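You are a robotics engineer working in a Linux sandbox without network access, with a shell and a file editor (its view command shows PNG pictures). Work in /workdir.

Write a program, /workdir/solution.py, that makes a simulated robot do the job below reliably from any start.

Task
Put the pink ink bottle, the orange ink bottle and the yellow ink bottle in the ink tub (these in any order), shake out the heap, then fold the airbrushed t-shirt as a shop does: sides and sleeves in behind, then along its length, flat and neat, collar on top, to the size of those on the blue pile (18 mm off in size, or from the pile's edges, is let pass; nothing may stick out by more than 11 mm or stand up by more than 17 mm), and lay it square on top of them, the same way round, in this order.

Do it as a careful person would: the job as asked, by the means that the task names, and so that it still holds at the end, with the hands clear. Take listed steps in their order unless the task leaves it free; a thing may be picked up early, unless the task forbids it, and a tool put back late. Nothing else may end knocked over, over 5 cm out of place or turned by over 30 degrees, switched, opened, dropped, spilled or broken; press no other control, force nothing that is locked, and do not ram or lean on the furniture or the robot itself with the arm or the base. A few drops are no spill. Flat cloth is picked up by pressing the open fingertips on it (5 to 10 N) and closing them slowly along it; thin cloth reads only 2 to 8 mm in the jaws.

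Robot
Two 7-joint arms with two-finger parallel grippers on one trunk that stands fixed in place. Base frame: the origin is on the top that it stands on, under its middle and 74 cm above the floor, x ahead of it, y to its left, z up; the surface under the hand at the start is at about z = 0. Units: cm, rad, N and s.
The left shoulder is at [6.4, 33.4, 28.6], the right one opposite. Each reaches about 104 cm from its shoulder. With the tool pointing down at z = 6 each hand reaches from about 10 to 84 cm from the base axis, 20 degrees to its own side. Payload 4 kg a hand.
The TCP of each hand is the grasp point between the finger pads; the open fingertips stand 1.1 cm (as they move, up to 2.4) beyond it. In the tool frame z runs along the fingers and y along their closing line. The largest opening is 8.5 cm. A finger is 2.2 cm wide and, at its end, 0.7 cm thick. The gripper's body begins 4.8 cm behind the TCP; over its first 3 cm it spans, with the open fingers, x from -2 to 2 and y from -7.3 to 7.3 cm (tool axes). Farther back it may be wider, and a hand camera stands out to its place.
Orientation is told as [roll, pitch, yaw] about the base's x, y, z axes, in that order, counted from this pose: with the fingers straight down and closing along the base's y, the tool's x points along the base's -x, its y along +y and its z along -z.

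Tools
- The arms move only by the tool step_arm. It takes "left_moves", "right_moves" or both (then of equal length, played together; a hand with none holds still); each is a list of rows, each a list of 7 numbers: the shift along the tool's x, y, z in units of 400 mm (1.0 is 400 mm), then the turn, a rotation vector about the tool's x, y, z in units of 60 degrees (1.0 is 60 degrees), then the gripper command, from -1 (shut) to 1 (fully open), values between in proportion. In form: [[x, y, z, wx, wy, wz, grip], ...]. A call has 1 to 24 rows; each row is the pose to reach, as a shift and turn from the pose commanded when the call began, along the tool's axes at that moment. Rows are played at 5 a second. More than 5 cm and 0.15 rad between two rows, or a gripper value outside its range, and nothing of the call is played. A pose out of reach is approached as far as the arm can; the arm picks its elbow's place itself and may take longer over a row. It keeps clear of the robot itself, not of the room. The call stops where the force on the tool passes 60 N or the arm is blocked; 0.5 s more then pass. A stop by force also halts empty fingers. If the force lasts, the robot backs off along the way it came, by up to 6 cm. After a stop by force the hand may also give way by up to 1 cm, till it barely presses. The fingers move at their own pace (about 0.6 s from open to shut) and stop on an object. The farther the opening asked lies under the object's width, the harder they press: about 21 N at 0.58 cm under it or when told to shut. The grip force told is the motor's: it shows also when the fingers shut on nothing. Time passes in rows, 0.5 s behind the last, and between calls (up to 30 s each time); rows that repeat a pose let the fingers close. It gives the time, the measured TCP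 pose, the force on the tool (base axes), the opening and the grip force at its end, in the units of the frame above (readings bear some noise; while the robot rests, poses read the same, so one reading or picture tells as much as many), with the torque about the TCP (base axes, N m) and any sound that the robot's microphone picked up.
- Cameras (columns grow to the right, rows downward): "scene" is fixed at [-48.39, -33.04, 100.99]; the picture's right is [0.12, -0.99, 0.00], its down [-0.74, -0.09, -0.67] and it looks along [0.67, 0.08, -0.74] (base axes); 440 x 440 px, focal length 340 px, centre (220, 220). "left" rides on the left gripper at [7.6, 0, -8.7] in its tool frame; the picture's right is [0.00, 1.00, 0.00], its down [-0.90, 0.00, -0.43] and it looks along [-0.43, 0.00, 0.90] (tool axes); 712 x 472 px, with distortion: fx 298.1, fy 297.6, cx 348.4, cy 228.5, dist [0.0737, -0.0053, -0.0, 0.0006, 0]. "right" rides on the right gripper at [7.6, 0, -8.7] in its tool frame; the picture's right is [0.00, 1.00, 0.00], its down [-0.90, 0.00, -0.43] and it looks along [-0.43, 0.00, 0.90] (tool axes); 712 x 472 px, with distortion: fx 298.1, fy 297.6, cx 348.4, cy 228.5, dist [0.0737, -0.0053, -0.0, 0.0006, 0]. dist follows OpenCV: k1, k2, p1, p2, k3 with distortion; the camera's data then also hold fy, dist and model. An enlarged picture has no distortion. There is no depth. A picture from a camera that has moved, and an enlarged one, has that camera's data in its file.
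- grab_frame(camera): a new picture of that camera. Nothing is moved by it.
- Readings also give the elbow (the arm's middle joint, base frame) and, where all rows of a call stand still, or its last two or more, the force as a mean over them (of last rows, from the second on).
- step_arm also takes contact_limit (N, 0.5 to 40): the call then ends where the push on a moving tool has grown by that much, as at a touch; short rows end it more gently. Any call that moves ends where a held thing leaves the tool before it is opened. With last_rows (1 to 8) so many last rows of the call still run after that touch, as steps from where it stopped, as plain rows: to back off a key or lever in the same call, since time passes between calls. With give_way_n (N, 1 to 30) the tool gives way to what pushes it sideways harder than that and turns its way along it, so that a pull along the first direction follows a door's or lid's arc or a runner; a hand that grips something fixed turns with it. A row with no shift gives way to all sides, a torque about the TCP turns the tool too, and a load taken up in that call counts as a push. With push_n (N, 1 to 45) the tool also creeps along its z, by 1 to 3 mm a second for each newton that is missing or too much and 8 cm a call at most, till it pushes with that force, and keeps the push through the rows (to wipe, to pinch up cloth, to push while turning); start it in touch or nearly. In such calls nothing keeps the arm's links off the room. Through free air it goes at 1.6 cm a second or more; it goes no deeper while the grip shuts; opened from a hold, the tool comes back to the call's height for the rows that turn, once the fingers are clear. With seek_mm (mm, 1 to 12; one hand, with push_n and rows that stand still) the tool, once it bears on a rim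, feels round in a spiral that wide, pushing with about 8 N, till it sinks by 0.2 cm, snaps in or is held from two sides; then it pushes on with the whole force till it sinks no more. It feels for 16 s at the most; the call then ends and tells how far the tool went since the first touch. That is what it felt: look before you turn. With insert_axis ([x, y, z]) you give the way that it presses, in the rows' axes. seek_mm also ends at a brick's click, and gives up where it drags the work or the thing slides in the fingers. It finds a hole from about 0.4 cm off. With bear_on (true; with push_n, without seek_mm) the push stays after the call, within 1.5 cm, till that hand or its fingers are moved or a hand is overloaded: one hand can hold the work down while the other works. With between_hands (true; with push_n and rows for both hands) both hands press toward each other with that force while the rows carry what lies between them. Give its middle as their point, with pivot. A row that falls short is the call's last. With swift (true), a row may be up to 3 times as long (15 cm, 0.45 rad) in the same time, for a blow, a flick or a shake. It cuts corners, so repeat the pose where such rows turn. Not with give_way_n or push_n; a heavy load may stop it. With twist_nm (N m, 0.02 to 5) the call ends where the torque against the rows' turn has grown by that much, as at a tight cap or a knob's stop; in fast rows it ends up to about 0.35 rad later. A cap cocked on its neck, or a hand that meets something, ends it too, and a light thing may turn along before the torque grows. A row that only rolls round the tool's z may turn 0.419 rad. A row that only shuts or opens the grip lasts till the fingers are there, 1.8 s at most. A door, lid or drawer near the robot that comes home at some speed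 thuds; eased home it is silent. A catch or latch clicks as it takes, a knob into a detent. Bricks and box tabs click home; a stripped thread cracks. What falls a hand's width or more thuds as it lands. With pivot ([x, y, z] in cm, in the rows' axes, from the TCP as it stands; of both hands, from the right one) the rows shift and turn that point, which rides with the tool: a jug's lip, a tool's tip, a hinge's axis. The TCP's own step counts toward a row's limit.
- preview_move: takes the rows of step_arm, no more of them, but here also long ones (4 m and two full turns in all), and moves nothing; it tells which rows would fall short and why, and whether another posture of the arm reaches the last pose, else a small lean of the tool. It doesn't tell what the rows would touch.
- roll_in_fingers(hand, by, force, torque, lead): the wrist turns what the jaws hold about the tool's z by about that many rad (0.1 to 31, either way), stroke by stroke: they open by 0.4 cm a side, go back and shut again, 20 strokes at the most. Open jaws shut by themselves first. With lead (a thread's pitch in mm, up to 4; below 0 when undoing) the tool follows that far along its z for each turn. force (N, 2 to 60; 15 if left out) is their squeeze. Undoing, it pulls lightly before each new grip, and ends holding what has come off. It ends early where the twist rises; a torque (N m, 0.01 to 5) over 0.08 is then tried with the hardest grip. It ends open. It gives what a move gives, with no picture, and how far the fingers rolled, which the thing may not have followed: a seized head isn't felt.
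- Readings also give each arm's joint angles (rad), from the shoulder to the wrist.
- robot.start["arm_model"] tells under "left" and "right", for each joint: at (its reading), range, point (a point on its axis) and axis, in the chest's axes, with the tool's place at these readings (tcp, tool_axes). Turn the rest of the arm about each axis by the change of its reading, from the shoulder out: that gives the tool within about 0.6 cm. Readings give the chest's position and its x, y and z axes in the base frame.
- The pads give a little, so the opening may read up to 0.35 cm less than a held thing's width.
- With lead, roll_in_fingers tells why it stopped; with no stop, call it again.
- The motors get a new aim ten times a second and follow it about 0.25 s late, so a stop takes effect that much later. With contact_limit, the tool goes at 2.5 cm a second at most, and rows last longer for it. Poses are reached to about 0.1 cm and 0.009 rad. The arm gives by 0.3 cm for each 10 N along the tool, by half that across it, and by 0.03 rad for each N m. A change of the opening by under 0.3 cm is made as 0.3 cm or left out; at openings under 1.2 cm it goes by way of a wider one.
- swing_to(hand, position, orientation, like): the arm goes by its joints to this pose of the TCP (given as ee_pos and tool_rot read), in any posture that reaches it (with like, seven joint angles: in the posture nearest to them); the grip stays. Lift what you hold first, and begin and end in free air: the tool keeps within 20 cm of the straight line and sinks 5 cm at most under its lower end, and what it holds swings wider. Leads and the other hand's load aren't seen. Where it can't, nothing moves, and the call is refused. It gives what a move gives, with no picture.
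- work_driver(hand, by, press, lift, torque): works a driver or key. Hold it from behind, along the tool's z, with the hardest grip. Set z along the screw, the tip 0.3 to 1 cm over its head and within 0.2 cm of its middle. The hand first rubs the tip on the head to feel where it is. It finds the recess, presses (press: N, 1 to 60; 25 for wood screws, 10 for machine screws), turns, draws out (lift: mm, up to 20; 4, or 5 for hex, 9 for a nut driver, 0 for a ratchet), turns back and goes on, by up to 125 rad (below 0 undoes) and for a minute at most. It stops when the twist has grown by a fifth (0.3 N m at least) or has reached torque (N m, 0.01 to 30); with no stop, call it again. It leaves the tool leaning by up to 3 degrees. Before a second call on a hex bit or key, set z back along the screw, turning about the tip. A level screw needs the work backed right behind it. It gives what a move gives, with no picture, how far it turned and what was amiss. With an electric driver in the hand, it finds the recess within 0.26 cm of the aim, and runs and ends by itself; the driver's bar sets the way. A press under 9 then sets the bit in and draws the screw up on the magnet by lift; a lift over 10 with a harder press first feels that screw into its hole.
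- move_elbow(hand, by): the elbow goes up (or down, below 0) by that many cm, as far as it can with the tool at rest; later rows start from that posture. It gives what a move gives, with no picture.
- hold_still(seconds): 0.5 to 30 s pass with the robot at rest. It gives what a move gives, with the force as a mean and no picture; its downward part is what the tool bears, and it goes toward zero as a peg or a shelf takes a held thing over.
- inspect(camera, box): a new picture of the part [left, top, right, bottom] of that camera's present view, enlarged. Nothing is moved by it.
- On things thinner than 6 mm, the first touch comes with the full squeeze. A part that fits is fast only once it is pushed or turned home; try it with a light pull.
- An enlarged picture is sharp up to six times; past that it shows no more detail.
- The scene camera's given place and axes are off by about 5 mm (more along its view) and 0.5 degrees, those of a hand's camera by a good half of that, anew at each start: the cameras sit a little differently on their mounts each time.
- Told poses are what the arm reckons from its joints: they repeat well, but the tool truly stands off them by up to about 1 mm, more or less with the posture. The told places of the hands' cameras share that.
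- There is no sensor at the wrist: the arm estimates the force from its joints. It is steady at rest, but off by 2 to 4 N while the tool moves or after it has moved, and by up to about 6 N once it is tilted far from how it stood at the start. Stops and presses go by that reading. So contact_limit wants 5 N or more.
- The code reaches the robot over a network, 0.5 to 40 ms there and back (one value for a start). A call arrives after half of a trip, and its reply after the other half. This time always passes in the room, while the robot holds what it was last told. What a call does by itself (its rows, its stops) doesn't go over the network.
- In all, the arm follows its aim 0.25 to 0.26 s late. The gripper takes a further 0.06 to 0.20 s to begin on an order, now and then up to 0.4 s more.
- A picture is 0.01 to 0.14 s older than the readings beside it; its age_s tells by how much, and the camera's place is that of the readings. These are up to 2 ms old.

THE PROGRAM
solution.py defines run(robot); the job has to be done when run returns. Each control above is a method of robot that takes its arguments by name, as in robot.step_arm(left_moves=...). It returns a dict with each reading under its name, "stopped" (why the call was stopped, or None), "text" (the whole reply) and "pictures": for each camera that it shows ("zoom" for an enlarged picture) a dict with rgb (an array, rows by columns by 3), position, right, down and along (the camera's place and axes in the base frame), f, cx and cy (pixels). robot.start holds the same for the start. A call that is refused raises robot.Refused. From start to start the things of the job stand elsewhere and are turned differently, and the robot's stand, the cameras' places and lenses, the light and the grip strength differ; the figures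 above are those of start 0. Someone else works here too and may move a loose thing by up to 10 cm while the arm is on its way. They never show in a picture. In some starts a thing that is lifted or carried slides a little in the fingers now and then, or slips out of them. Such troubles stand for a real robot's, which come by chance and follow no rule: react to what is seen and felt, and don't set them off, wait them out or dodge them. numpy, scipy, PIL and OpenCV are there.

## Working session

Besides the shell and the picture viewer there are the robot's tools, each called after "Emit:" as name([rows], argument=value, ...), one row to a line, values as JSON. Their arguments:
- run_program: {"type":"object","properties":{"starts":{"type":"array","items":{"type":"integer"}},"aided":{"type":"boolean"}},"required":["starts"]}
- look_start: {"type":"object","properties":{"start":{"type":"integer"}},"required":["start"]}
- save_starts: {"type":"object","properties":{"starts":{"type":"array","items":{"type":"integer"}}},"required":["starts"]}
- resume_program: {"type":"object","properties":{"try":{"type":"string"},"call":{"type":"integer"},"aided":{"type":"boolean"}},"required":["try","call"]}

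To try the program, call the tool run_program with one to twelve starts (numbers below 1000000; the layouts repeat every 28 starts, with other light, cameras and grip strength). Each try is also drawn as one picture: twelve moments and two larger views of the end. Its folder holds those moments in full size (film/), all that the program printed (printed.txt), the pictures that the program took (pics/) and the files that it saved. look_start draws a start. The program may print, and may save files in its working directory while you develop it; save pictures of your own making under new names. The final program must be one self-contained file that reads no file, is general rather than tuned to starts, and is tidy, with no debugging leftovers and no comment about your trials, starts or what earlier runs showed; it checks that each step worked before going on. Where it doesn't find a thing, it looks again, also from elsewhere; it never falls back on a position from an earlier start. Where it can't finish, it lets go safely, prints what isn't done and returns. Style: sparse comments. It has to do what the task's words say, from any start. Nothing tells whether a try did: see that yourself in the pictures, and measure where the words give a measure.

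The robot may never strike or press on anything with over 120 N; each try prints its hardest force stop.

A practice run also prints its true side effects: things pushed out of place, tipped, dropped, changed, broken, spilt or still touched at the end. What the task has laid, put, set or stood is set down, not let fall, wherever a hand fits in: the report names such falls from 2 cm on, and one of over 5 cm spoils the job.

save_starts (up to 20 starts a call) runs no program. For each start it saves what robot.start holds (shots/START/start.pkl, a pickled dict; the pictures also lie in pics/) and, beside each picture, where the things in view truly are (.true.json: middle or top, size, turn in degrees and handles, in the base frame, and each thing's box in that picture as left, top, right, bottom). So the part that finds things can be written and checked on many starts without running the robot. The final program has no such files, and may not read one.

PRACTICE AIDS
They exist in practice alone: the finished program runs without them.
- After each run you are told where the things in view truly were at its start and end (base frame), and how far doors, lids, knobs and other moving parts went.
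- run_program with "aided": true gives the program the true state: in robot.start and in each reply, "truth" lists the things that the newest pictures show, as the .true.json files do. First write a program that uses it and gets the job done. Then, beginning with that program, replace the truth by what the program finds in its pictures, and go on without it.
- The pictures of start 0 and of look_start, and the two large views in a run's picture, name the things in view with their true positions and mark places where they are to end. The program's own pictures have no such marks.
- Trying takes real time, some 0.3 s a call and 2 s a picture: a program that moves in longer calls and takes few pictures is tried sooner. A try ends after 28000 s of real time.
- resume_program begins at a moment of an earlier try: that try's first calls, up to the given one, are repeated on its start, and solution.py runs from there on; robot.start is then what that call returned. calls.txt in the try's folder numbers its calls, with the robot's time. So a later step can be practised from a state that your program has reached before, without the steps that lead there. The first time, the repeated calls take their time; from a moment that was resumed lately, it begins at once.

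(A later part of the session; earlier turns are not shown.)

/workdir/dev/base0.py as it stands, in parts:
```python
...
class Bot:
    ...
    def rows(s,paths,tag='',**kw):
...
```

Emit:
run_program(starts=[0,1,8,17,5,4,3,20,13,2,24,14], aided=true)

```text
start 0: the program ran to its end; ended at 451 s after 176 calls; force stops 0; side effects: none; picture: runs/007_start0/film.png
truly, at the start (base frame, cm): pink ink bottle middle [2.4, -17.3, 5.0], turned -85.0 degrees; ink tub inside top [16.1, 0.3, 0.4], turned -78.0 degrees; orange ink bottle middle [9.7, -15.6, 5.0], turned -109.0 degrees; yellow ink bottle middle [24.4, -16.6, 5.0], turned -80.0 degrees; airbrushed t-shirt middle [49.1, -79.4, 3.2], its own corners (two of the hem, then the upper outer ends) [[53.5, -83.7, 0.2], [48.9, -77.7, 0.1], [49.9, -68.2, 0.8], [55.6, -75.8, 1.3]], the middle of its top edge [50.1, -67.3, 0.4], 19% lying open; polishing cloth middle [54.2, -10.0, 2.0], its own corners [[54.3, -11.1, 0.1], [58.7, -0.9, 0.1], [56.5, -2.0, 3.8], [45.2, -23.0, 0.1]], 29% lying open
truly, at the end (base frame, cm): pink ink bottle middle [18.2, 4.2, 15.3], turned 177.0 degrees; ink tub inside top [16.1, 0.3, 0.4], turned -78.0 degrees; orange ink bottle middle [19.4, -2.9, 5.4], turned -100.0 degrees; yellow ink bottle middle [18.0, 4.2, 5.4], turned -77.0 degrees; airbrushed t-shirt middle [33.1, -37.8, 1.2], its own corners (two of the hem, then the upper outer ends) [[28.4, -12.3, 0.7], [28.6, -30.1, 0.2], [42.0, -60.6, 0.8], [27.1, -42.8, 0.9]], the middle of its top edge [33.3, -54.9, 1.4], 39% lying open
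time up

start 1: the program ran to its end; ended at 363 s after 150 calls; force stops 0; side effects: none; picture: runs/007_start1/film.png
truly, at the start (base frame, cm): pink ink bottle middle [6.7, -20.0, 5.0], turned -115.0 degrees; ink tub inside top [20.4, -5.1, 0.4], turned -57.0 degrees; orange ink bottle middle [19.4, -21.4, 5.0], turned -106.0 degrees; yellow ink bottle middle [25.5, -20.4, 5.0], turned -106.0 degrees; airbrushed t-shirt middle [58.0, -77.7, 3.2], its own corners (two of the hem, then the upper outer ends) [[62.6, -81.8, 0.2], [57.8, -75.9, 0.1], [58.4, -66.4, 0.8], [64.4, -73.8, 1.3]], the middle of its top edge [58.5, -65.5, 0.4], 19% lying open; polishing cloth middle [59.2, -15.0, 2.0], its own corners [[59.3, -16.1, 0.1], [63.7, -5.9, 0.1], [61.5, -7.0, 3.8], [50.2, -28.0, 0.1]], 29% lying open; folded t-shirt middle [21.9, -79.9, 3.1], turned -89.0 degrees; folded t-shirt middle [22.8, -79.5, 1.0], turned -92.0 degrees; ink tub middle [20.4, -5.1, 2.3], turned -57.0 degrees
truly, at the end (base frame, cm): pink ink bottle middle [18.2, -6.8, 5.4], turned 53.0 degrees; ink tub inside top [20.4, -5.1, 0.4], turned -57.0 degrees; orange ink bottle middle [24.5, -6.7, 5.4], turned -176.0 degrees; yellow ink bottle middle [20.7, -1.0, 5.4], turned -147.0 degrees; airbrushed t-shirt middle [32.3, 34.6, 0.4], its own corners (two of the hem, then the upper outer ends) [[48.2, 60.1, 0.9], [15.4, 59.5, 0.6], [21.9, 20.9, 0.1], [58.4, 23.2, 0.9]], the middle of its top edge [32.0, 13.0, 0.2], 91% lying open
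time up

start 8: the program ran to its end; ended at 339 s after 147 calls; force stops 0; side effects: none; picture: runs/007_start8/film.png
truly, at the start (base frame, cm): pink ink bottle middle [10.4, -11.3, 5.0], turned -115.0 degrees; ink tub inside top [19.1, 6.6, 0.4], turned -96.0 degrees; orange ink bottle middle [18.5, -13.2, 5.0], turned -112.0 degrees; yellow ink bottle middle [29.0, -12.3, 5.0], turned -120.0 degrees; airbrushed t-shirt middle [57.2, -70.4, 3.2], its own corners (two of the hem, then the upper outer ends) [[61.4, -74.9, 0.2], [57.1, -68.7, 0.1], [58.5, -59.3, 0.8], [63.9, -67.1, 1.3]], the middle of its top edge [58.7, -58.4, 0.4], 19% lying open; folded t-shirt middle [17.4, -69.9, 3.1], turned -87.0 degrees; polishing cloth middle [59.2, -5.0, 2.0], its own corners [[59.3, -6.1, 0.1], [63.7, 4.1, 0.1], [61.5, 3.0, 3.8], [50.2, -18.0, 0.1]], 29% lying open; folded t-shirt middle [18.4, -69.3, 1.0], turned -90.0 degrees
truly, at the end (base frame, cm): pink ink bottle middle [16.9, 7.1, 5.4], turned -55.0 degrees; ink tub inside top [19.1, 6.6, 0.4], turned -96.0 degrees; orange ink bottle middle [21.4, 3.0, 5.4], turned -114.0 degrees; yellow ink bottle middle [22.3, 9.8, 5.4], turned -112.0 degrees; airbrushed t-shirt middle [31.4, -35.8, 0.8], its own corners (two of the hem, then the upper outer ends) [[39.3, -65.6, 0.4], [55.4, -43.7, 0.4], [32.9, -11.7, 0.3], [38.5, -29.1, 1.3]], the middle of its top edge [25.3, -19.7, 1.6], 54% lying open
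time up

start 17: the program ran to its end; ended at 521 s after 219 calls; force stops 0; side effects: ts ink pink was dropped, not set down; ts ink orange was dropped, not set down; pink ink bottle was let fall 21 cm into its place; orange ink bottle was let fall 21 cm into its place; picture: runs/007_start17/film.png
truly, at the start (base frame, cm): pink ink bottle middle [1.3, -24.2, 5.0], turned -93.0 degrees; orange ink bottle middle [14.8, -29.4, 5.0], turned -109.0 degrees; yellow ink bottle middle [23.5, -23.5, 5.0], turned -73.0 degrees; airbrushed t-shirt middle [49.7, -81.9, 3.2], its own corners (two of the hem, then the upper outer ends) [[52.7, -87.3, 0.2], [50.0, -80.2, 0.1], [53.5, -71.4, 0.8], [57.0, -80.2, 1.3]], the middle of its top edge [53.9, -70.5, 0.4], 19% lying open; polishing cloth middle [54.2, -20.0, 2.0], its own corners [[54.3, -21.1, 0.1], [58.7, -10.9, 0.1], [56.5, -12.0, 3.8], [45.2, -33.0, 0.1]], 29% lying open
truly, at the end (base frame, cm): pink ink bottle middle [40.2, -16.8, 1.8], turned 90.0 degrees; ink tub inside top [15.4, -10.1, 0.4], turned -109.0 degrees; orange ink bottle middle [16.1, 7.1, 1.8], turned 90.0 degrees; yellow ink bottle middle [12.5, -9.3, 5.4], turned -82.0 degrees; airbrushed t-shirt middle [40.4, 26.1, 0.9], its own corners (two of the hem, then the upper outer ends) [[27.5, 50.0, 1.9], [17.8, 18.1, 1.3], [40.7, 6.0, 0.1], [56.5, 38.5, 0.1]], the middle of its top edge [52.8, 20.2, 0.2], 69% lying open
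Looking for the bottle again: the orange bottle is not in the tub
Looking for the bottle again: the orange bottle is not in the tub
Looking for the bottle again: the pink bottle is not in the tub
time up

start 5: the program ran to its end; ended at 369 s after 141 calls; force stops 0; side effects: ts tee is still touched; picture: runs/007_start5/film.png
truly, at the start (base frame, cm): pink ink bottle middle [9.4, -10.9, 5.0], turned -70.0 degrees; ink tub inside top [19.9, 3.9, 0.4], turned -92.0 degrees; orange ink bottle middle [19.4, -14.4, 5.0], turned -121.0 degrees; yellow ink bottle middle [27.6, -11.3, 5.0], turned -114.0 degrees; airbrushed t-shirt middle [46.7, -73.3, 3.2], its own corners (two of the hem, then the upper outer ends) [[49.4, -78.9, 0.2], [47.1, -71.7, 0.1], [51.3, -63.1, 0.8], [54.1, -72.1, 1.3]], the middle of its top edge [51.7, -62.3, 0.4], 19% lying open; polishing cloth middle [59.2, -5.0, 2.0], its own corners [[59.3, -6.1, 0.1], [63.7, 4.1, 0.1], [61.5, 3.0, 3.8], [50.2, -18.0, 0.1]], 29% lying open; ink tub middle [19.9, 3.9, 2.3], turned -92.0 degrees; folded t-shirt middle [22.5, -71.0, 3.1], turned -93.0 degrees; folded t-shirt middle [23.4, -71.0, 1.0], turned -96.0 degrees
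truly, at the end (base frame, cm): pink ink bottle middle [17.6, 4.3, 5.4], turned 14.0 degrees; ink tub inside top [19.9, 3.9, 0.4], turned -92.0 degrees; orange ink bottle middle [22.3, 0.2, 5.4], turned -109.0 degrees; yellow ink bottle middle [22.4, 7.1, 5.4], turned -91.0 degrees; airbrushed t-shirt middle [25.0, -33.4, 0.7], its own corners (two of the hem, then the upper outer ends) [[33.4, -61.0, 0.2], [51.8, -31.6, 1.4], [29.1, -7.2, 0.1], [3.0, -49.6, 0.6]], the middle of its top edge [24.9, -33.0, 0.7], 69% lying open; folded t-shirt middle [22.5, -71.0, 3.1], turned -93.0 degrees; folded t-shirt middle [23.4, -71.0, 1.0], turned -96.0 degrees
time up

start 4: the program ran to its end; ended at 366 s after 155 calls; force stops 0; side effects: ts ink yellow was dropped, not set down; yellow ink bottle was let fall 14 cm into its place; picture: runs/007_start4/film.png
truly, at the start (base frame, cm): pink ink bottle middle [10.2, -19.2, 5.0], turned -94.0 degrees; ink tub inside top [17.8, -4.9, 0.4], turned -108.0 degrees; orange ink bottle middle [17.2, -23.9, 5.0], turned -76.0 degrees; yellow ink bottle middle [26.5, -18.2, 5.0], turned -95.0 degrees; airbrushed t-shirt middle [55.2, -78.5, 3.2], its own corners (two of the hem, then the upper outer ends) [[60.1, -82.3, 0.2], [54.9, -76.8, 0.1], [54.9, -67.3, 0.8], [61.4, -74.2, 1.3]], the middle of its top edge [54.9, -66.4, 0.4], 19% lying open; polishing cloth middle [59.2, -15.0, 2.0], its own corners [[59.3, -16.1, 0.1], [63.7, -5.9, 0.1], [61.5, -7.0, 3.8], [50.2, -28.0, 0.1]], 29% lying open; folded t-shirt middle [21.6, -80.4, 3.1], turned -88.0 degrees; folded t-shirt middle [22.6, -79.8, 1.0], turned -90.0 degrees
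truly, at the end (base frame, cm): pink ink bottle middle [18.4, -9.2, 5.4], turned -103.0 degrees; ink tub inside top [17.3, -4.8, 0.4], turned -108.0 degrees; orange ink bottle middle [20.7, -2.4, 5.4], turned -93.0 degrees; yellow ink bottle middle [16.4, -4.5, 2.1], turned -113.0 degrees; airbrushed t-shirt middle [42.1, 35.4, 0.9], its own corners (two of the hem, then the upper outer ends) [[39.7, 27.7, 1.4], [60.5, 16.0, 1.4], [61.9, 53.7, 0.2], [20.5, 33.6, 0.2]], the middle of its top edge [33.8, 51.5, 0.4], 64% lying open
Looking for the bottle again: stopped in row 4 (left hand): the held thing left the tool; the commanded pose is now the measured one
time up

start 3: the program ran to its end; ended at 392 s after 146 calls; force stops 0; side effects: ts tee is still touched; picture: runs/007_start3/film.png
truly, at the start (base frame, cm): pink ink bottle middle [42.7, 20.0, 5.0], turned 73.0 degrees; ink tub inside top [30.3, 7.0, 0.4], turned 100.0 degrees; orange ink bottle middle [33.2, 22.0, 5.0], turned 127.0 degrees; yellow ink bottle middle [25.9, 19.5, 5.0], turned 97.0 degrees; airbrushed t-shirt middle [-7.6, 85.6, 3.2], its own corners (two of the hem, then the upper outer ends) [[-12.0, 89.9, 0.2], [-7.5, 83.9, 0.1], [-8.4, 74.4, 0.8], [-14.2, 81.9, 1.3]], the middle of its top edge [-8.5, 73.5, 0.4], 19% lying open; ink tub middle [30.3, 7.0, 2.3], turned 100.0 degrees; folded t-shirt middle [33.0, 81.1, 3.1], turned 83.0 degrees; folded t-shirt middle [32.1, 81.4, 1.0], turned 81.0 degrees
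truly, at the end (base frame, cm): pink ink bottle middle [33.3, 4.1, 5.4], turned 45.0 degrees; ink tub inside top [30.3, 7.0, 0.4], turned 100.0 degrees; orange ink bottle middle [32.0, 10.7, 5.4], turned 109.0 degrees; yellow ink bottle middle [27.7, 6.5, 5.4], turned 34.0 degrees; airbrushed t-shirt middle [18.0, 40.6, 0.9], its own corners (two of the hem, then the upper outer ends) [[32.7, 53.8, 0.2], [13.7, 68.2, 0.3], [33.6, 40.1, 0.4], [16.0, 36.9, 3.3]], the middle of its top edge [15.1, 20.4, 0.2], 47% lying open; folded t-shirt middle [33.0, 81.1, 3.1], turned 83.0 degrees; folded t-shirt middle [32.1, 81.4, 1.0], turned 81.0 degrees
time up

start 20: the program ran to its end; ended at 342 s after 137 calls; force stops 0; side effects: none; picture: runs/007_start20/film.png
truly, at the start (base frame, cm): pink ink bottle middle [44.3, 22.1, 5.0], turned 84.0 degrees; ink tub inside top [29.6, 4.8, 0.4], turned 95.0 degrees; orange ink bottle middle [30.0, 20.1, 5.0], turned 89.0 degrees; yellow ink bottle middle [21.5, 19.6, 5.0], turned 107.0 degrees; airbrushed t-shirt middle [4.6, 83.7, 3.2], its own corners (two of the hem, then the upper outer ends) [[1.9, 89.2, 0.2], [4.2, 82.0, 0.1], [0.1, 73.4, 0.8], [-2.8, 82.4, 1.3]], the middle of its top edge [-0.3, 72.6, 0.4], 19% lying open; ink tub middle [29.6, 4.8, 2.3], turned 95.0 degrees; folded t-shirt middle [29.0, 83.7, 3.1], turned 89.0 degrees
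truly, at the end (base frame, cm): pink ink bottle middle [32.3, 1.3, 5.4], turned 51.0 degrees; ink tub inside top [29.7, 4.8, 0.4], turned 95.0 degrees; orange ink bottle middle [31.7, 8.2, 5.4], turned 75.0 degrees; yellow ink bottle middle [26.9, 4.5, 5.4], turned 34.0 degrees; airbrushed t-shirt middle [29.5, -37.2, 0.5], its own corners (two of the hem, then the upper outer ends) [[42.3, -11.0, 1.2], [11.6, -14.3, 1.8], [13.1, -52.4, 1.1], [47.8, -41.6, 0.1]], the middle of its top edge [32.7, -57.8, 0.2], 89% lying open
time up

start 13: the program ran to its end; ended at 377 s after 154 calls; force stops 0; side effects: ts ink yellow was dropped, not set down; yellow ink bottle was let fall 11 cm into its place; picture: runs/007_start13/film.png
truly, at the start (base frame, cm): pink ink bottle middle [41.2, 22.3, 5.0], turned 52.0 degrees; ink tub inside top [30.1, 7.1, 0.4], turned 84.0 degrees; orange ink bottle middle [31.7, 24.2, 5.0], turned 60.0 degrees; yellow ink bottle middle [21.9, 20.8, 5.0], turned 125.0 degrees; airbrushed t-shirt middle [-7.6, 77.2, 3.2], its own corners (two of the hem, then the upper outer ends) [[-13.1, 80.1, 0.2], [-7.0, 75.6, 0.1], [-5.2, 66.2, 0.8], [-12.9, 71.8, 1.3]], the middle of its top edge [-5.1, 65.3, 0.4], 19% lying open; ink tub middle [30.1, 7.1, 2.3], turned 84.0 degrees
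truly, at the end (base frame, cm): pink ink bottle middle [32.1, 3.2, 5.4], turned 21.0 degrees; ink tub inside top [30.1, 7.1, 0.4], turned 84.0 degrees; orange ink bottle middle [27.4, 7.4, 5.4], turned 29.0 degrees; yellow ink bottle middle [26.8, 19.2, 1.8], turned 71.0 degrees; airbrushed t-shirt middle [34.1, -41.3, 0.9], its own corners (two of the hem, then the upper outer ends) [[19.0, -17.6, 1.0], [52.3, -18.7, 0.7], [53.4, -48.1, 0.1], [17.8, -50.4, 0.7]], the middle of its top edge [34.1, -49.6, 0.2], 70% lying open
Looking for the bottle again: stopped in row 3 (right hand): the held thing left the tool; the commanded pose is now the measured one
time up

start 2: the program ran to its end; ended at 132 s after 49 calls; force stops 0; side effects: none; picture: runs/007_start2/film.png
truly, at the start (base frame, cm): pink ink bottle middle [23.6, -7.6, 5.0], turned 51.0 degrees; ink tub inside top [7.8, -12.3, 0.4], turned 53.0 degrees; orange ink bottle middle [19.9, -1.8, 5.0], turned 51.0 degrees; yellow ink bottle middle [8.8, 3.7, 5.0], turned 35.0 degrees; airbrushed t-shirt middle [41.5, 64.9, 3.2], its own corners (two of the hem, then the upper outer ends) [[42.7, 71.0, 0.2], [40.1, 63.9, 0.1], [31.7, 59.5, 0.8], [34.8, 68.4, 1.3]], the middle of its top edge [30.9, 59.1, 0.4], 19% lying open; folded t-shirt middle [61.4, 36.4, 3.1], turned 40.0 degrees
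truly, at the end (base frame, cm): pink ink bottle middle [23.6, -7.6, 5.0], turned 51.0 degrees; ink tub inside top [7.8, -12.3, 0.4], turned 53.0 degrees; orange ink bottle middle [19.9, -1.8, 5.0], turned 51.0 degrees; yellow ink bottle middle [8.8, 3.7, 5.0], turned 35.0 degrees; airbrushed t-shirt middle [41.5, 64.9, 3.2], its own corners (two of the hem, then the upper outer ends) [[42.7, 71.0, 0.2], [40.1, 63.9, 0.1], [31.7, 59.5, 0.8], [34.8, 68.4, 1.3]], the middle of its top edge [30.9, 59.1, 0.4], 19% lying open
error Failed('not found: pile, heap')

start 24: the program ran to its end; ended at 385 s after 168 calls; force stops 1, the hardest at 60 N; side effects: none; picture: runs/007_start24/film.png
truly, at the start (base frame, cm): pink ink bottle middle [28.6, -13.3, 5.0], turned 35.0 degrees; ink tub inside top [13.2, -17.6, 0.4], turned 52.0 degrees; orange ink bottle middle [25.0, -8.2, 5.0], turned 24.0 degrees; yellow ink bottle middle [16.5, -1.3, 5.0], turned 59.0 degrees; airbrushed t-shirt middle [42.4, 62.4, 3.2], its own corners (two of the hem, then the upper outer ends) [[43.8, 68.4, 0.2], [41.0, 61.3, 0.1], [32.4, 57.2, 0.8], [35.9, 66.1, 1.3]], the middle of its top edge [31.6, 56.9, 0.4], 19% lying open; folded t-shirt middle [66.2, 34.1, 3.1], turned 56.0 degrees; folded t-shirt middle [64.5, 34.0, 1.0], turned 54.0 degrees
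truly, at the end (base frame, cm): pink ink bottle middle [17.8, -15.1, 5.4], turned 26.0 degrees; ink tub inside top [13.2, -17.6, 0.4], turned 52.0 degrees; orange ink bottle middle [11.1, -16.1, 5.4], turned 109.0 degrees; yellow ink bottle middle [12.7, -20.5, 3.9], turned 26.0 degrees; airbrushed t-shirt middle [40.0, 1.1, 0.5], its own corners (two of the hem, then the upper outer ends) [[68.9, 0.2, -1.9], [52.7, 19.4, 0.2], [25.0, 13.4, 0.1], [37.3, -22.1, 3.4]], the middle of its top edge [21.0, -9.2, 0.2], 86% lying open; ink tub middle [13.2, -17.6, 2.3], turned 52.0 degrees
time up

start 14: the program ran to its end; ended at 345 s after 143 calls; force stops 0; side effects: none; picture: runs/007_start14/film.png
truly, at the start (base frame, cm): pink ink bottle middle [39.5, -15.6, 5.0], turned 42.0 degrees; ink tub inside top [18.2, -18.8, 0.4], turned 46.0 degrees; orange ink bottle middle [31.0, -7.1, 5.0], turned 84.0 degrees; yellow ink bottle middle [23.0, -4.1, 5.0], turned 39.0 degrees; airbrushed t-shirt middle [52.0, 58.7, 3.2], its own corners (two of the hem, then the upper outer ends) [[51.6, 64.9, 0.2], [50.9, 57.3, 0.1], [43.8, 51.0, 0.8], [44.7, 60.5, 1.3]], the middle of its top edge [43.1, 50.5, 0.4], 19% lying open; folded t-shirt middle [73.4, 35.6, 3.1], turned 49.0 degrees; folded t-shirt middle [72.1, 35.9, 1.0], turned 47.0 degrees; ink tub middle [18.2, -18.8, 2.3], turned 46.0 degrees
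truly, at the end (base frame, cm): pink ink bottle middle [22.3, -18.1, 5.4], turned 25.0 degrees; ink tub inside top [18.2, -18.8, 0.4], turned 46.0 degrees; orange ink bottle middle [16.4, -17.0, 5.4], turned 100.0 degrees; yellow ink bottle middle [17.6, -22.8, 5.4], turned 175.0 degrees; airbrushed t-shirt middle [35.6, 28.3, 1.1], its own corners (two of the hem, then the upper outer ends) [[25.6, 37.0, 2.4], [21.4, 11.0, 1.6], [32.1, 35.6, 2.9], [58.6, 35.1, 2.8]], the middle of its top edge [43.5, 38.8, 0.4], 42% lying open; folded t-shirt middle [73.6, 35.8, 3.1], turned 50.0 degrees; folded t-shirt middle [72.1, 36.0, 1.0], turned 47.0 degrees
time up
```

```bash
cd /workdir; cat > dev/looks.py <<'EOF'
import sys,glob,cv2,numpy as np
# looks.py run out pattern cell starts...
run,out,pat,cell=sys.argv[1],sys.argv[2],sys.argv[3],int(sys.argv[4]); rows=[]
for s in sys.argv[5:]:
    rows.append([cv2.resize(cv2.imread(f),(cell,cell),interpolation=cv2.INTER_AREA) for f in sorted(glob.glob(f'runs/{run}_start{s}/x*_{pat}.png'))])
n=min(max(map(len,rows)),1900//cell); z=np.zeros((cell,cell,3),np.uint8); R=[]
for r in rows:
    for i in range(0,len(r),n): R.append(np.hstack((r[i:i+n]+[z]*n)[:n]))
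cv2.imwrite(out,np.vstack(R))
EOF
python dev/looks.py 007 /tmp/a.png look 240 0 1 8 17 5 4; python dev/looks.py 007 /tmp/b.png look 240 3 20 13 24 14;  for s in 0 1 8 17 5 4 3 20 13 24 14; do echo == $s; grep '##' runs/007_start$s/log.txt | grep -v 'LOOK\|THINGS\|## V' | cut -c1-70 | sed 's/## //' | tr '\n' '|'; echo; done
```

```text
== 0
BOTTLES DONE R=222 67|R=342 thin? [ 53.72 -69.56] 0.45|R=510 did line|R=584 thin? [ 46.41 -59.24] 0.4|R=738 did line|R=739 lay plan_chord 7.77200937524718 [ 24.   -45.5    3.32] 28.88 |R=1010 did chord|R=1013 unplanned plan_side that side does not show|R=1013 lay plan_side -2.8977748142771373 [14.   34.5   3.32] 37.807|R=1076 trouble the arms are in each other's way|R=1086 unplanned plan_side that side does not show|R=1086 lay plan_side 3.8152612171276257 [ 26.   -53.5    3.14] 37.8|R=1513 did side|R=1513 unplanned plan_side that side does not show|R=1513 unplanned plan_side the shirt is out of reach|R=1513 unplanned plan_chord the shirt is out of reach|R=1513 unplanned plan_chord the shirt is out of reach|R=1657 thin? [ 17.21 -38.26] 0.53|R=1819 did line|TIME UP|
== 1
BOTTLES DONE R=151 51|R=334 thin? [ 67.45 -84.44] 0.65|R=530 did line|R=532 lay plan_chord 7.047645356756423 [61.   30.5   6.28] 41.0 38.|R=1040 did chord|R=1040 unplanned plan_chord the shirt is out of reach|R=1042 lay plan_chord 11.418986049876965 [17.   32.5   3.14] 49.0 4|R=1370 did chord|R=1370 unplanned plan_side that side does not show|R=1370 lay plan_side 8.987253199658264 [61.   34.5   6.28] 37.80785|R=1655 did side|R=1656 lay plan_side 11.855566036755924 [17.   38.5   3.14] 43.9296|R=1935 did side|TIME UP|
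== 8
BOTTLES DONE R=131 45|R=245 thin? [ 51.66 -80.84] 0.72|R=459 did line|R=603 thin? [ 34.13 -46.96] 0.45|R=794 did line|R=894 thin? [ 55.41 -26.48] 0.6|R=1033 thin? [ 41.48 -30.67] 0.57|R=1184 thin? [ 52.77 -18.16] 0.39|R=1383 did line|R=1485 thin? [ 55.85 -46.45] 0.39|R=1660 did line|R=1661 lay plan_chord 9.427970997413277 [ 29.   -42.     3.49] 28.8|R=1947 did chord|TIME UP|
== 17
BOTTLES FAILED no hand can move the bottles|BOTTLES DONE R=465 139|R=602 thin? [ 50.45 -68.35] 0.68|R=773 did line|R=774 lay plan_chord 7.860661576175722 [18.   27.    3.32] 41.0 38.|R=1135 did chord|R=1137 lay plan_chord 6.636291584556302 [22.   27.    3.32] 34.96 4|R=1514 did chord|R=1517 lay plan_chord 7.835511348819194 [22.   33.    2.79] 34.96 4|R=1881 did chord|TIME UP|
== 5
BOTTLES DONE R=154 51|R=309 thin? [ 46.05 -85.24] 0.35|R=488 did line|R=583 thin? [ 49.08 -58.6 ] 0.45|R=753 did line|R=754 lay plan_chord 8.629734994721787 [ 16.47 -31.61   2.61] 41.0 |R=1257 did chord|R=1257 unplanned plan_side that side does not show|R=1257 unplanned plan_side that side does not show|R=1260 lay plan_chord 8.014645402599065 [ 16.47 -31.61   3.14] 49.0|R=1602 did chord|R=1605 lay plan_chord 8.164677736911255 [ 16.47 -31.61   2.61] 41.0|R=2089 did chord|TIME UP|
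== 4
BOTTLES DONE R=141 49|R=230 thin? [ 50.17 -90.49] 0.31|R=424 did line|R=575 thin? [ 31.85 -53.58] 0.37|R=739 did line|R=740 lay plan_chord 12.041720409743283 [20.   34.    3.14] 41.0 38|R=1075 did chord|R=1076 unplanned plan_side that side does not show|R=1077 lay plan_side 15.797863533381541 [14.   34.    3.14] 52.7471|R=1416 did side|R=1416 unplanned plan_side that side does not show|R=1416 unplanned plan_side that side does not show|R=1420 lay plan_chord 7.496592147359557 [20.   34.    3.14] 41.0 38|R=1711 did chord|R=1711 unplanned plan_side that side does not show|R=1712 lay plan_side 10.539274354060884 [60.   34.    6.28] 37.8078|R=1967 did side|TIME UP|
== 3
BOTTLES DONE R=176 57|R=325 thin? [ 2.44 83.69] 0.44|R=494 did line|R=573 thin? [ 7.32 69.14] 0.4|R=738 did line|R=740 lay plan_chord 8.80938601399771 [15.   38.5   3.14] 41.0 38.0|R=1255 did chord|R=1255 unplanned plan_side that side does not show|R=1255 unplanned plan_side that side does not show|R=1257 lay plan_chord 10.424679219740995 [15.   38.5   3.14] 41.0 3|R=1721 did chord|R=1723 lay plan_chord 4.310253171809148 [13.   40.5   3.14] 41.0 38|R=2217 did chord|TIME UP|
== 20
BOTTLES DONE R=162 51|R=326 thin? [13.61 91.33] 0.76|R=666 did line|R=880 thin? [18.25 48.39] 0.49|R=1015 did line|R=1016 lay plan_chord 13.416178612712738 [13.   40.    3.14] 41.0 3|R=1316 did chord|R=1317 unplanned plan_side that side does not show|R=1317 lay plan_side 5.7057721797210235 [ 13.   -34.     3.14] 37.8|R=1822 did side|TIME UP|
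== 13
BOTTLES FAILED no hand can move the bottles|BOTTLES DONE R=185 57|R=379 thin? [-6.14 88.57] 0.63|R=561 did line|R=702 thin? [12.59 53.93] 0.45|R=885 did line|R=886 lay plan_chord 9.836440051750193 [13.   40.    3.14] 41.0 38.|R=1254 did chord|R=1255 unplanned plan_side that side does not show|R=1255 lay plan_side 4.4163261518765236 [ 13.   -34.     3.14] 37.8|R=1697 did side|R=1697 unplanned plan_side that side does not show|R=1697 unplanned plan_side that side does not show|R=1699 lay plan_chord 9.013912509903513 [ 19.   -34.     3.14] 34.9|R=2114 did chord|TIME UP|
== 24
BOTTLES DONE R=180 62|R=327 thin? [43.64 74.5 ] 0.65|R=496 did line|R=612 thin? [42.21 60.93] 0.32|R=773 did line|R=774 lay plan_chord 6.244636732058943 [49.32 -9.22  5.5 ] 28.88 38|R=1079 did chord|R=1079 unplanned plan_side that side does not show|R=1079 unplanned plan_side that side does not show|R=1083 lay plan_chord 8.308849439101596 [29.5  -3.61  3.93] 49.0 46|R=1447 did chord|R=1447 unplanned plan_side that side does not show|R=1447 unplanned plan_side that side does not show|R=1450 lay plan_chord 7.711933197260512 [52.14 -6.38  5.5 ] 49.0 46|R=1462 trouble the right arm did not get there|R=1476 unplanned plan_side that side does not show|R=1478 lay plan_side 3.3359635493552267 [52.14 -9.21  5.5 ] 37.8078|R=1866 did side|TIME UP|
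== 14
BOTTLES DONE R=154 50|R=313 thin? [58.56 50.76] 0.65|R=502 did line|R=503 lay plan_chord 13.185816633596597 [27.43 26.64  2.88] 41.0 38|R=717 trouble stopped in row 14 (right hand): the held thing left t|R=973 thin? [65.45 27.21] 0.24|R=1105 did line|R=1107 lay plan_chord 12.835570212620782 [27.43 23.81  2.88] 41.0 3|R=1462 did chord|R=1465 lay plan_chord 12.608926223209343 [23.18 25.22  2.88] 49.0 4|R=1861 did chord|TIME UP|
```

View /tmp/a.png

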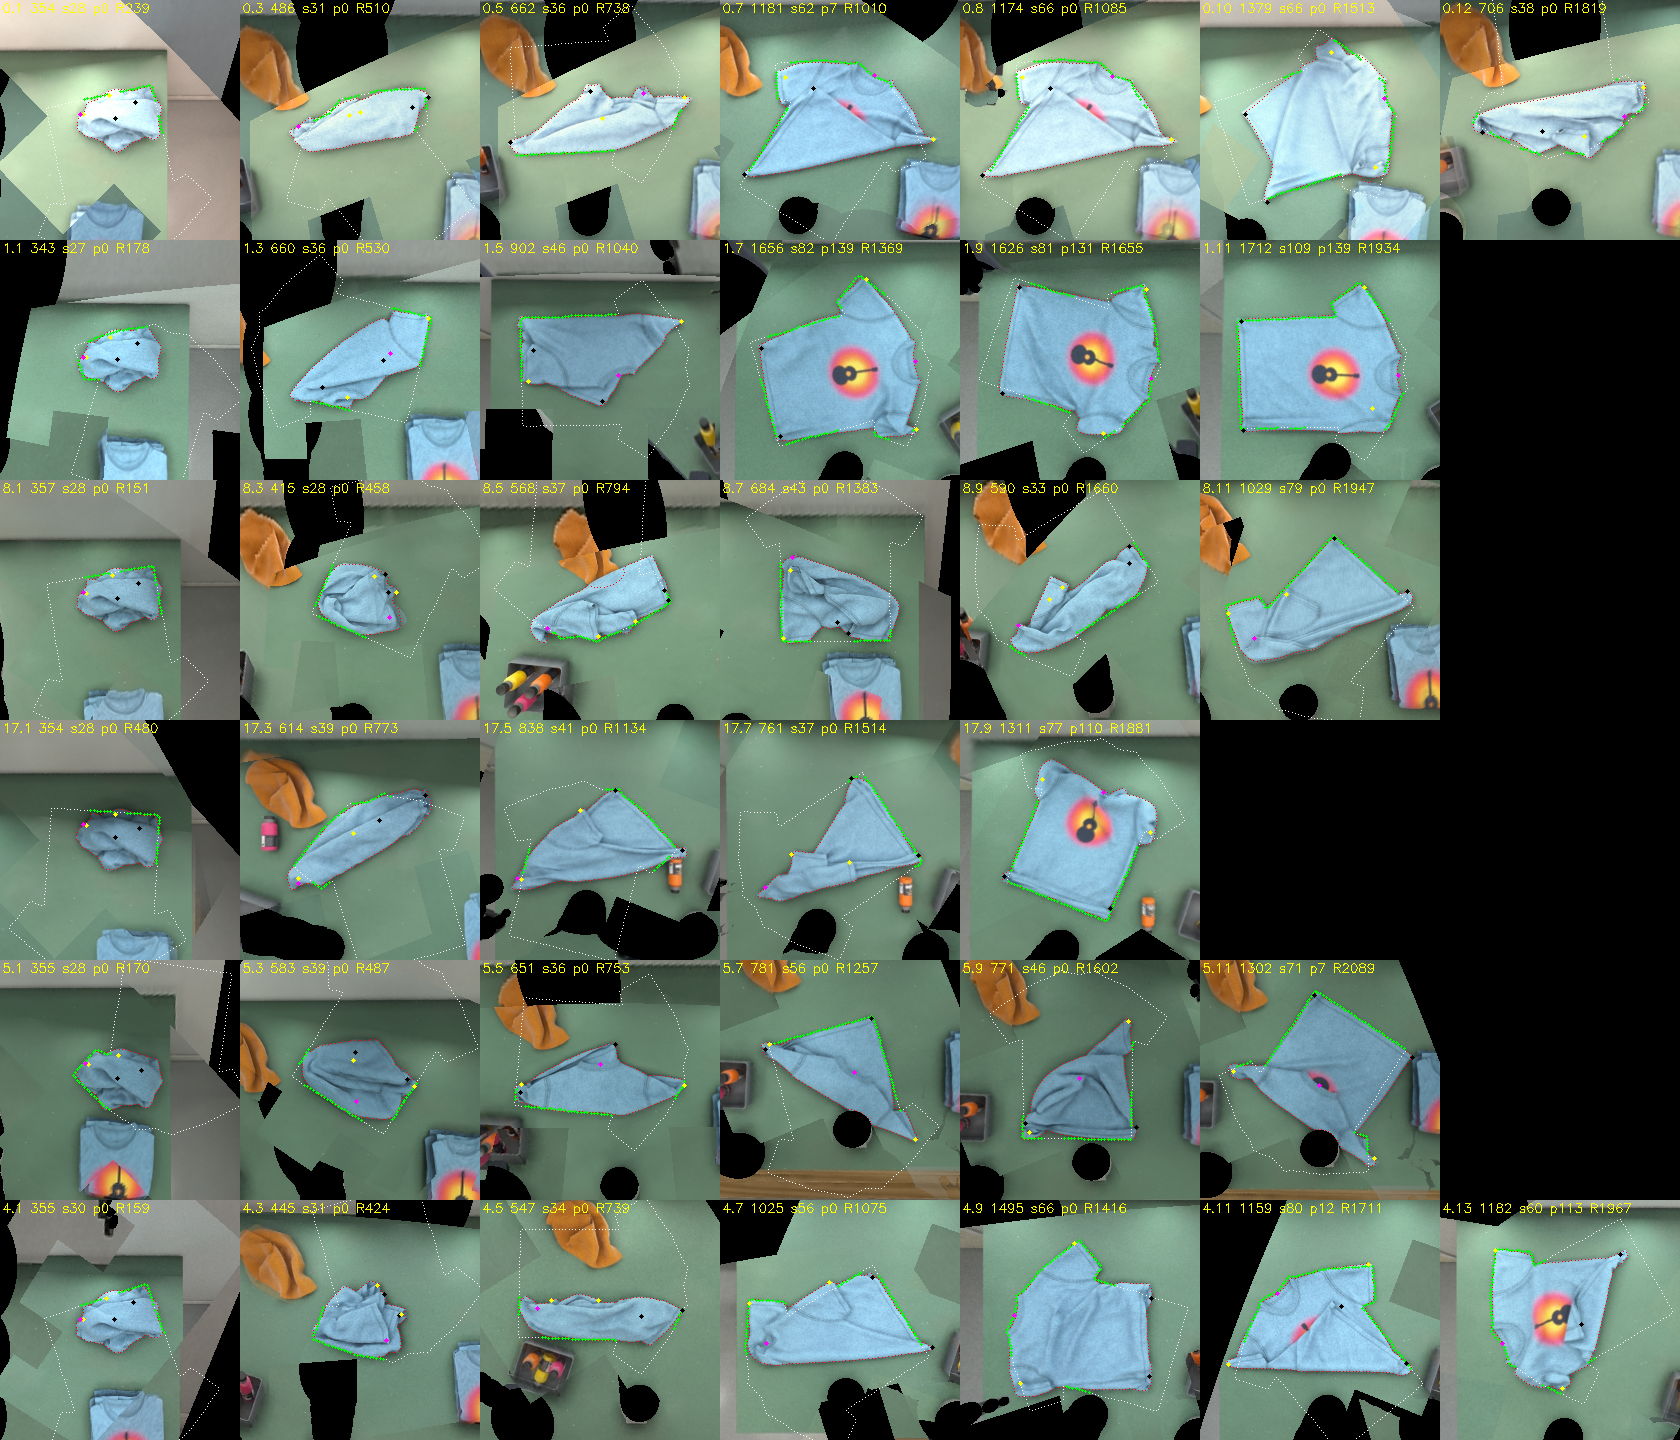

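View /tmp/b.png

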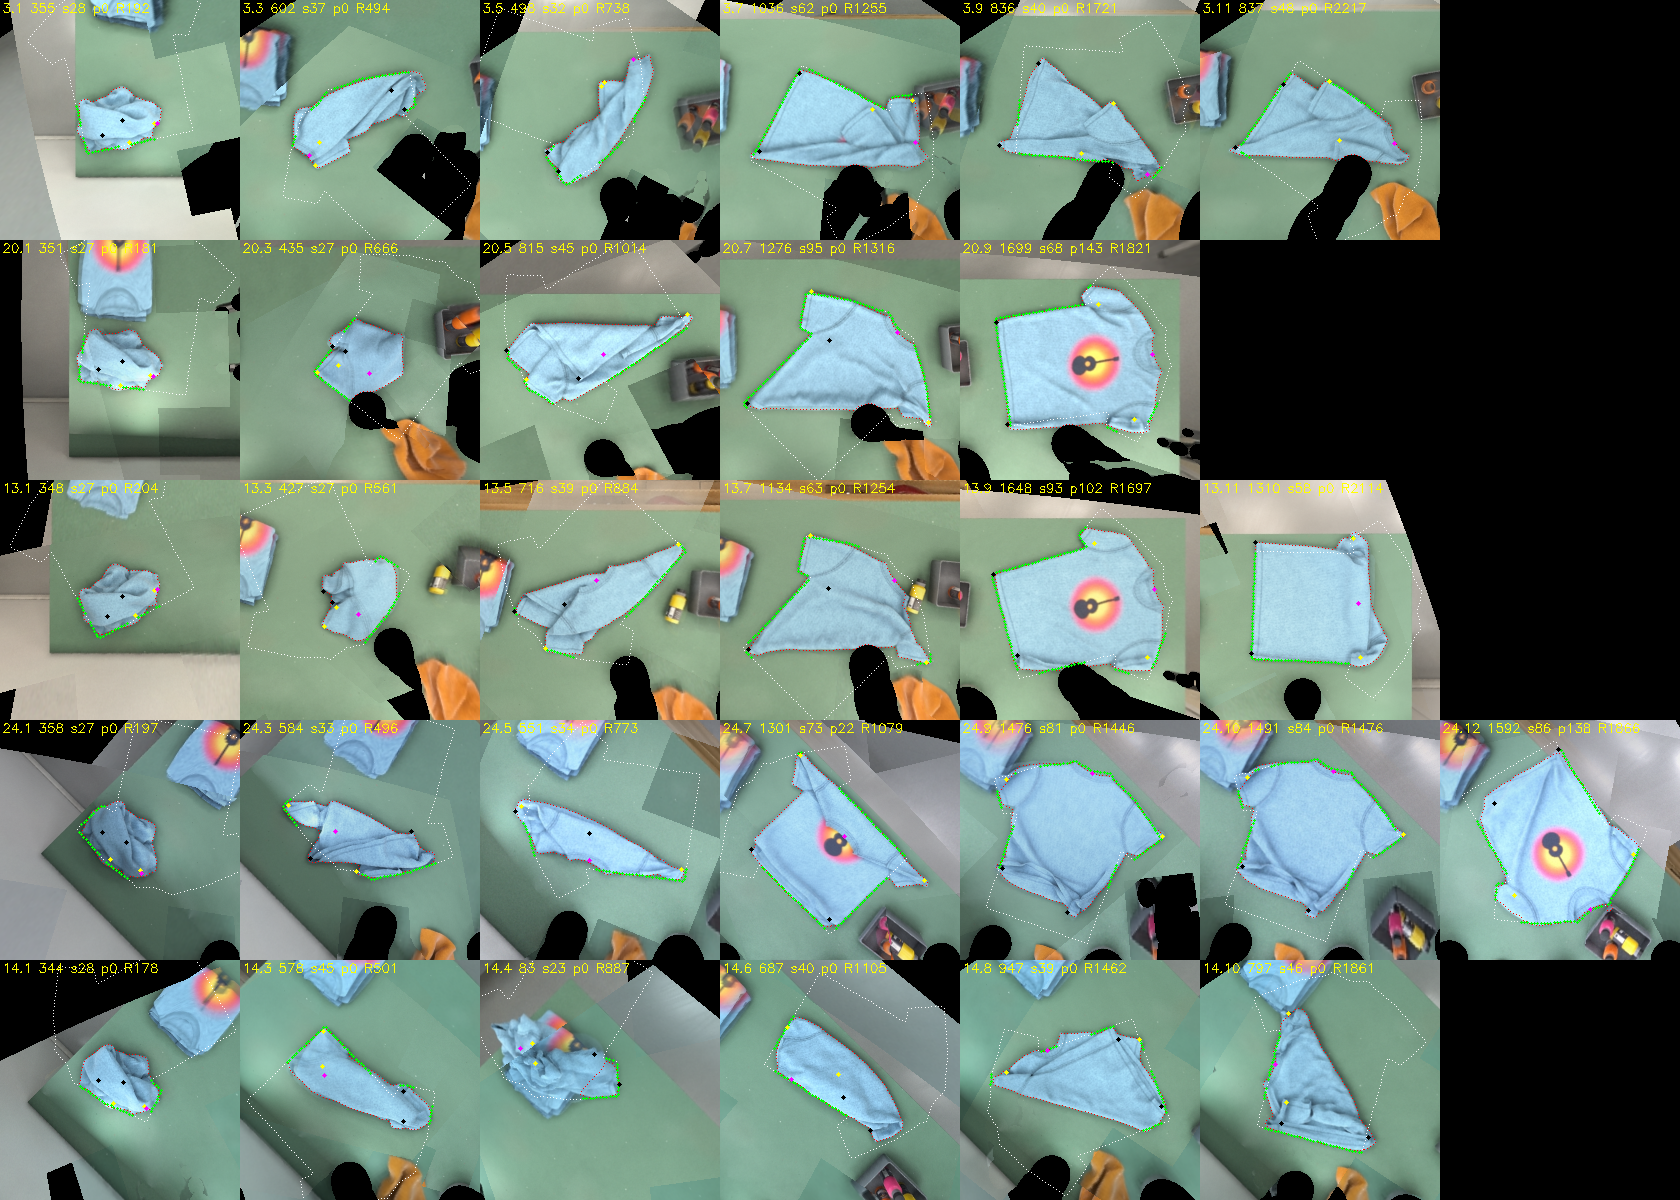

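```bash
cd /workdir; awk '/LOOK 7 /{p=1} p' runs/007_start1/log.txt | cut -c1-210 | head -60; nproc
```

```text
## LOOK 7 call 113 area 1656 score 82 print 139 frame [28.85 57.03  4.99] {'own_corners': [[42.4, 57.9, 0.2], [16.1, 52.2, 0.2], [18.1, 11.4, 1.2], [63.0, 26.4, 1.1]], 'neck': [38.4, 11.9, 0.2], 'lies_open': 0.
## R=1370 did chord
## R=1370 unplanned plan_side that side does not show
## R=1370 lay plan_side 8.987253199658264 [61.   34.5   6.28] 37.80785691487733 49.747180151154375 37.258264376871765 {'left': array([42.48, 56.85,  2.22,  1.07, -0.  , -0.  ,  4.  ]), 'right': array([60.23, 27
[114 t=269.4 R=1375] step 7  |l [42.44, 56.83, 11.2] F[0.4, 0.1, 0.7] w3.96 
[115 t=271.1 R=1377] swin  {'hand': 'left'} |l [42.44, 56.79, 11.19] F[0.4, 0.9, 0.6] w4.01 
[116 t=274.6 R=1381] step 11  |r [60.44, 27.07, 11.37] F[-0.2, 2.5, 0.4] w4.03 
[117 t=277.3 R=1384] swin  {'hand': 'right'} |r [60.43, 27.11, 11.39] F[0.3, 2.1, 0.5] w4.03 
[118 t=277.3 R=1386] grab  {'camera': 'left'} 
[119 t=278.6 R=1390] step 3  |l [42.52, 56.86, 2.84] F[-1.1, -1.1, 0.3] w4.01 |r [60.16, 27.22, 2.93] F[-0.3, 2.3, 1.1] w4.03 
[120 t=287.5 R=1473] step 12  |l [42.69, 56.94, 2.61] F[-2.4, -0.9, 8.1] w0.55 |r [60.23, 27.46, 2.78] F[-1.4, 3.2, 5.3] w0.31 
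[121 t=288.7 R=1485] step 1  |l [42.54, 56.93, 3.67] F[-1.6, -1.1, 0.7] w0.36 |r [60.2, 27.21, 3.77] F[-0.5, 2.0, 0.1] w0.31 
[122 t=293.8 R=1536] step 19  |l [23.08, 51.92, 52.19] F[1.8, -1.1, 0.1] w0.36 |r [22.99, 17.22, 52.11] F[0.0, 1.2, 0.4] w0.31 
[123 t=295.1 R=1548] step 3 {'contact_limit': 5.0} |l [23.08, 53.2, 52.18] F[1.1, -2.0, 1.2] w0.36 |r [22.97, 15.86, 52.09] F[-0.1, 2.4, 0.2] w0.31 
[124 t=298.2 R=1576] step 8 {'swift': True} |l [23.05, 53.18, 52.22] F[1.5, -1.9, -0.2] w0.36 |r [23.0, 15.88, 52.09] F[0.7, 1.5, 0.5] w0.31 
[125 t=298.2 R=1577] grab  {'camera': 'scene'} 
[126 t=302.6 R=1629] step 18  |l [61.11, 53.15, 3.16] F[-0.2, -1.2, 0.1] w0.36 |r [61.04, 15.87, 3.08] F[-0.4, 2.7, 2.6] w0.31 
[127 t=305.8 R=1646] step 8  |l [61.12, 53.17, 12.48] F[0.3, -2.4, -0.3] w8.52 |r [60.99, 15.87, 12.31] F[0.0, 2.1, 0.8] w8.52 
[128 t=309.8 R=1652] step 10  |r [38.81, 18.35, 50.03] F[-0.4, 1.4, -0.3] w8.52 
[129 t=309.8 R=1653] grab  {'camera': 'right'} 
[130 t=309.8 R=1654] grab  {'camera': 'scene'} 
## LOOK 9 call 130 area 1626 score 81 print 131 frame [50.24 60.33 -1.9 ] {'own_corners': [[62.5, 53.4, 0.2], [30.6, 58.6, 0.7], [18.8, 28.2, 0.6], [61.9, 15.2, 0.2]], 'neck': [35.3, 13.7, 0.2], 'lies_open': 0.
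## R=1655 did side
## R=1656 lay plan_side 11.855566036755924 [17.   38.5   3.14] 43.9296034236237 40.9296034236237 42.609618853653856 {'left': array([31.82, 57.51,  2.22,  2.21,  0.  , -0.  ,  4.  ]), 'right': array([22.81, 23.9
[131 t=315.4 R=1661] step 13  |l [31.83, 57.49, 11.19] F[0.8, 0.3, 0.9] w4.03 
[132 t=317.4 R=1663] swin  {'hand': 'left'} |l [31.91, 57.56, 11.19] F[1.0, 0.6, -0.2] w4.03 
[133 t=320.1 R=1666] step 10  |r [22.72, 23.91, 11.24] F[0.7, 0.6, 1.5] w4.03 
[134 t=321.9 R=1668] swin  {'hand': 'right'} |r [22.82, 23.89, 11.29] F[-0.2, 0.4, 1.2] w4.03 
[135 t=321.9 R=1669] grab  {'camera': 'left'} 
[136 t=323.0 R=1673] step 3  |l [31.81, 57.49, 2.78] F[-0.1, -2.0, 1.5] w4.03 |r [22.78, 23.91, 2.99] F[0.2, 0.1, 1.2] w4.03 
[137 t=331.9 R=1766] step 12  |l [31.97, 57.65, 2.63] F[0.8, -0.5, 11.3] w0.48 |r [22.85, 24.06, 2.71] F[0.5, 1.6, 6.8] w0.65 
[138 t=333.1 R=1780] step 1  |l [31.81, 57.51, 3.66] F[0.5, -0.5, 0.0] w0.29 |r [22.83, 23.92, 3.76] F[0.6, -0.2, 0.6] w0.31 
[139 t=337.8 R=1824] step 17  |l [60.74, 55.83, 43.52] F[2.2, -1.0, -1.2] w0.29 |r [60.84, 21.25, 43.39] F[0.5, 1.7, -2.1] w0.31 
[140 t=340.0 R=1840] step 8 {'contact_limit': 5.0} |l [60.69, 59.59, 43.5] F[0.7, -2.9, -0.2] w0.29 |r [60.68, 17.49, 43.51] F[0.3, 5.7, -0.9] w0.31 
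[141 t=342.8 R=1864] step 8 {'swift': True} |l [60.68, 59.57, 43.45] F[0.9, -3.8, -0.4] w0.29 |r [60.76, 17.4, 43.51] F[0.2, 5.0, -0.9] w0.31 
[142 t=342.8 R=1865] grab  {'camera': 'scene'} 
[143 t=346.8 R=1899] step 16  |l [16.75, 59.63, 2.95] F[1.0, -1.9, 2.4] w0.29 |r [17.03, 17.4, 3.14] F[1.0, 4.5, 1.5] w0.31 
[144 t=350.7 R=1916] step 8  |l [16.87, 59.74, 12.25] F[-1.1, -0.4, 0.4] w8.47 |r [16.95, 17.23, 12.28] F[0.5, 1.4, 0.2] w8.52 
[145 t=355.7 R=1922] step 7  |l [-3.77, 74.74, 25.99] F[0.4, -1.0, 1.5] w8.47 
[146 t=359.7 R=1926] step 17  |r [16.21, 27.01, 49.93] F[0.1, 2.3, -0.5] w8.52 
[147 t=359.7 R=1928] grab  {'camera': 'right'} 
[148 t=359.7 R=1928] grab  {'camera': 'scene'} 
[149 t=363.3 R=1932] step 8  |r [48.58, 10.74, 50.14] F[0.1, -0.3, -0.9] w8.52 
[150 t=363.3 R=1934] grab  {'camera': 'right'} 
## LOOK 11 call 150 area 1712 score 109 print 139 frame [32.1  60.92 -1.54] {'own_corners': [[48.2, 60.1, 0.9], [15.4, 59.5, 0.6], [21.9, 20.9, 0.1], [58.4, 23.2, 0.9]], 'neck': [32.0, 13.0, 0.2], 'lies_open': 
## R=1935 did side
## TIME UP
2
```

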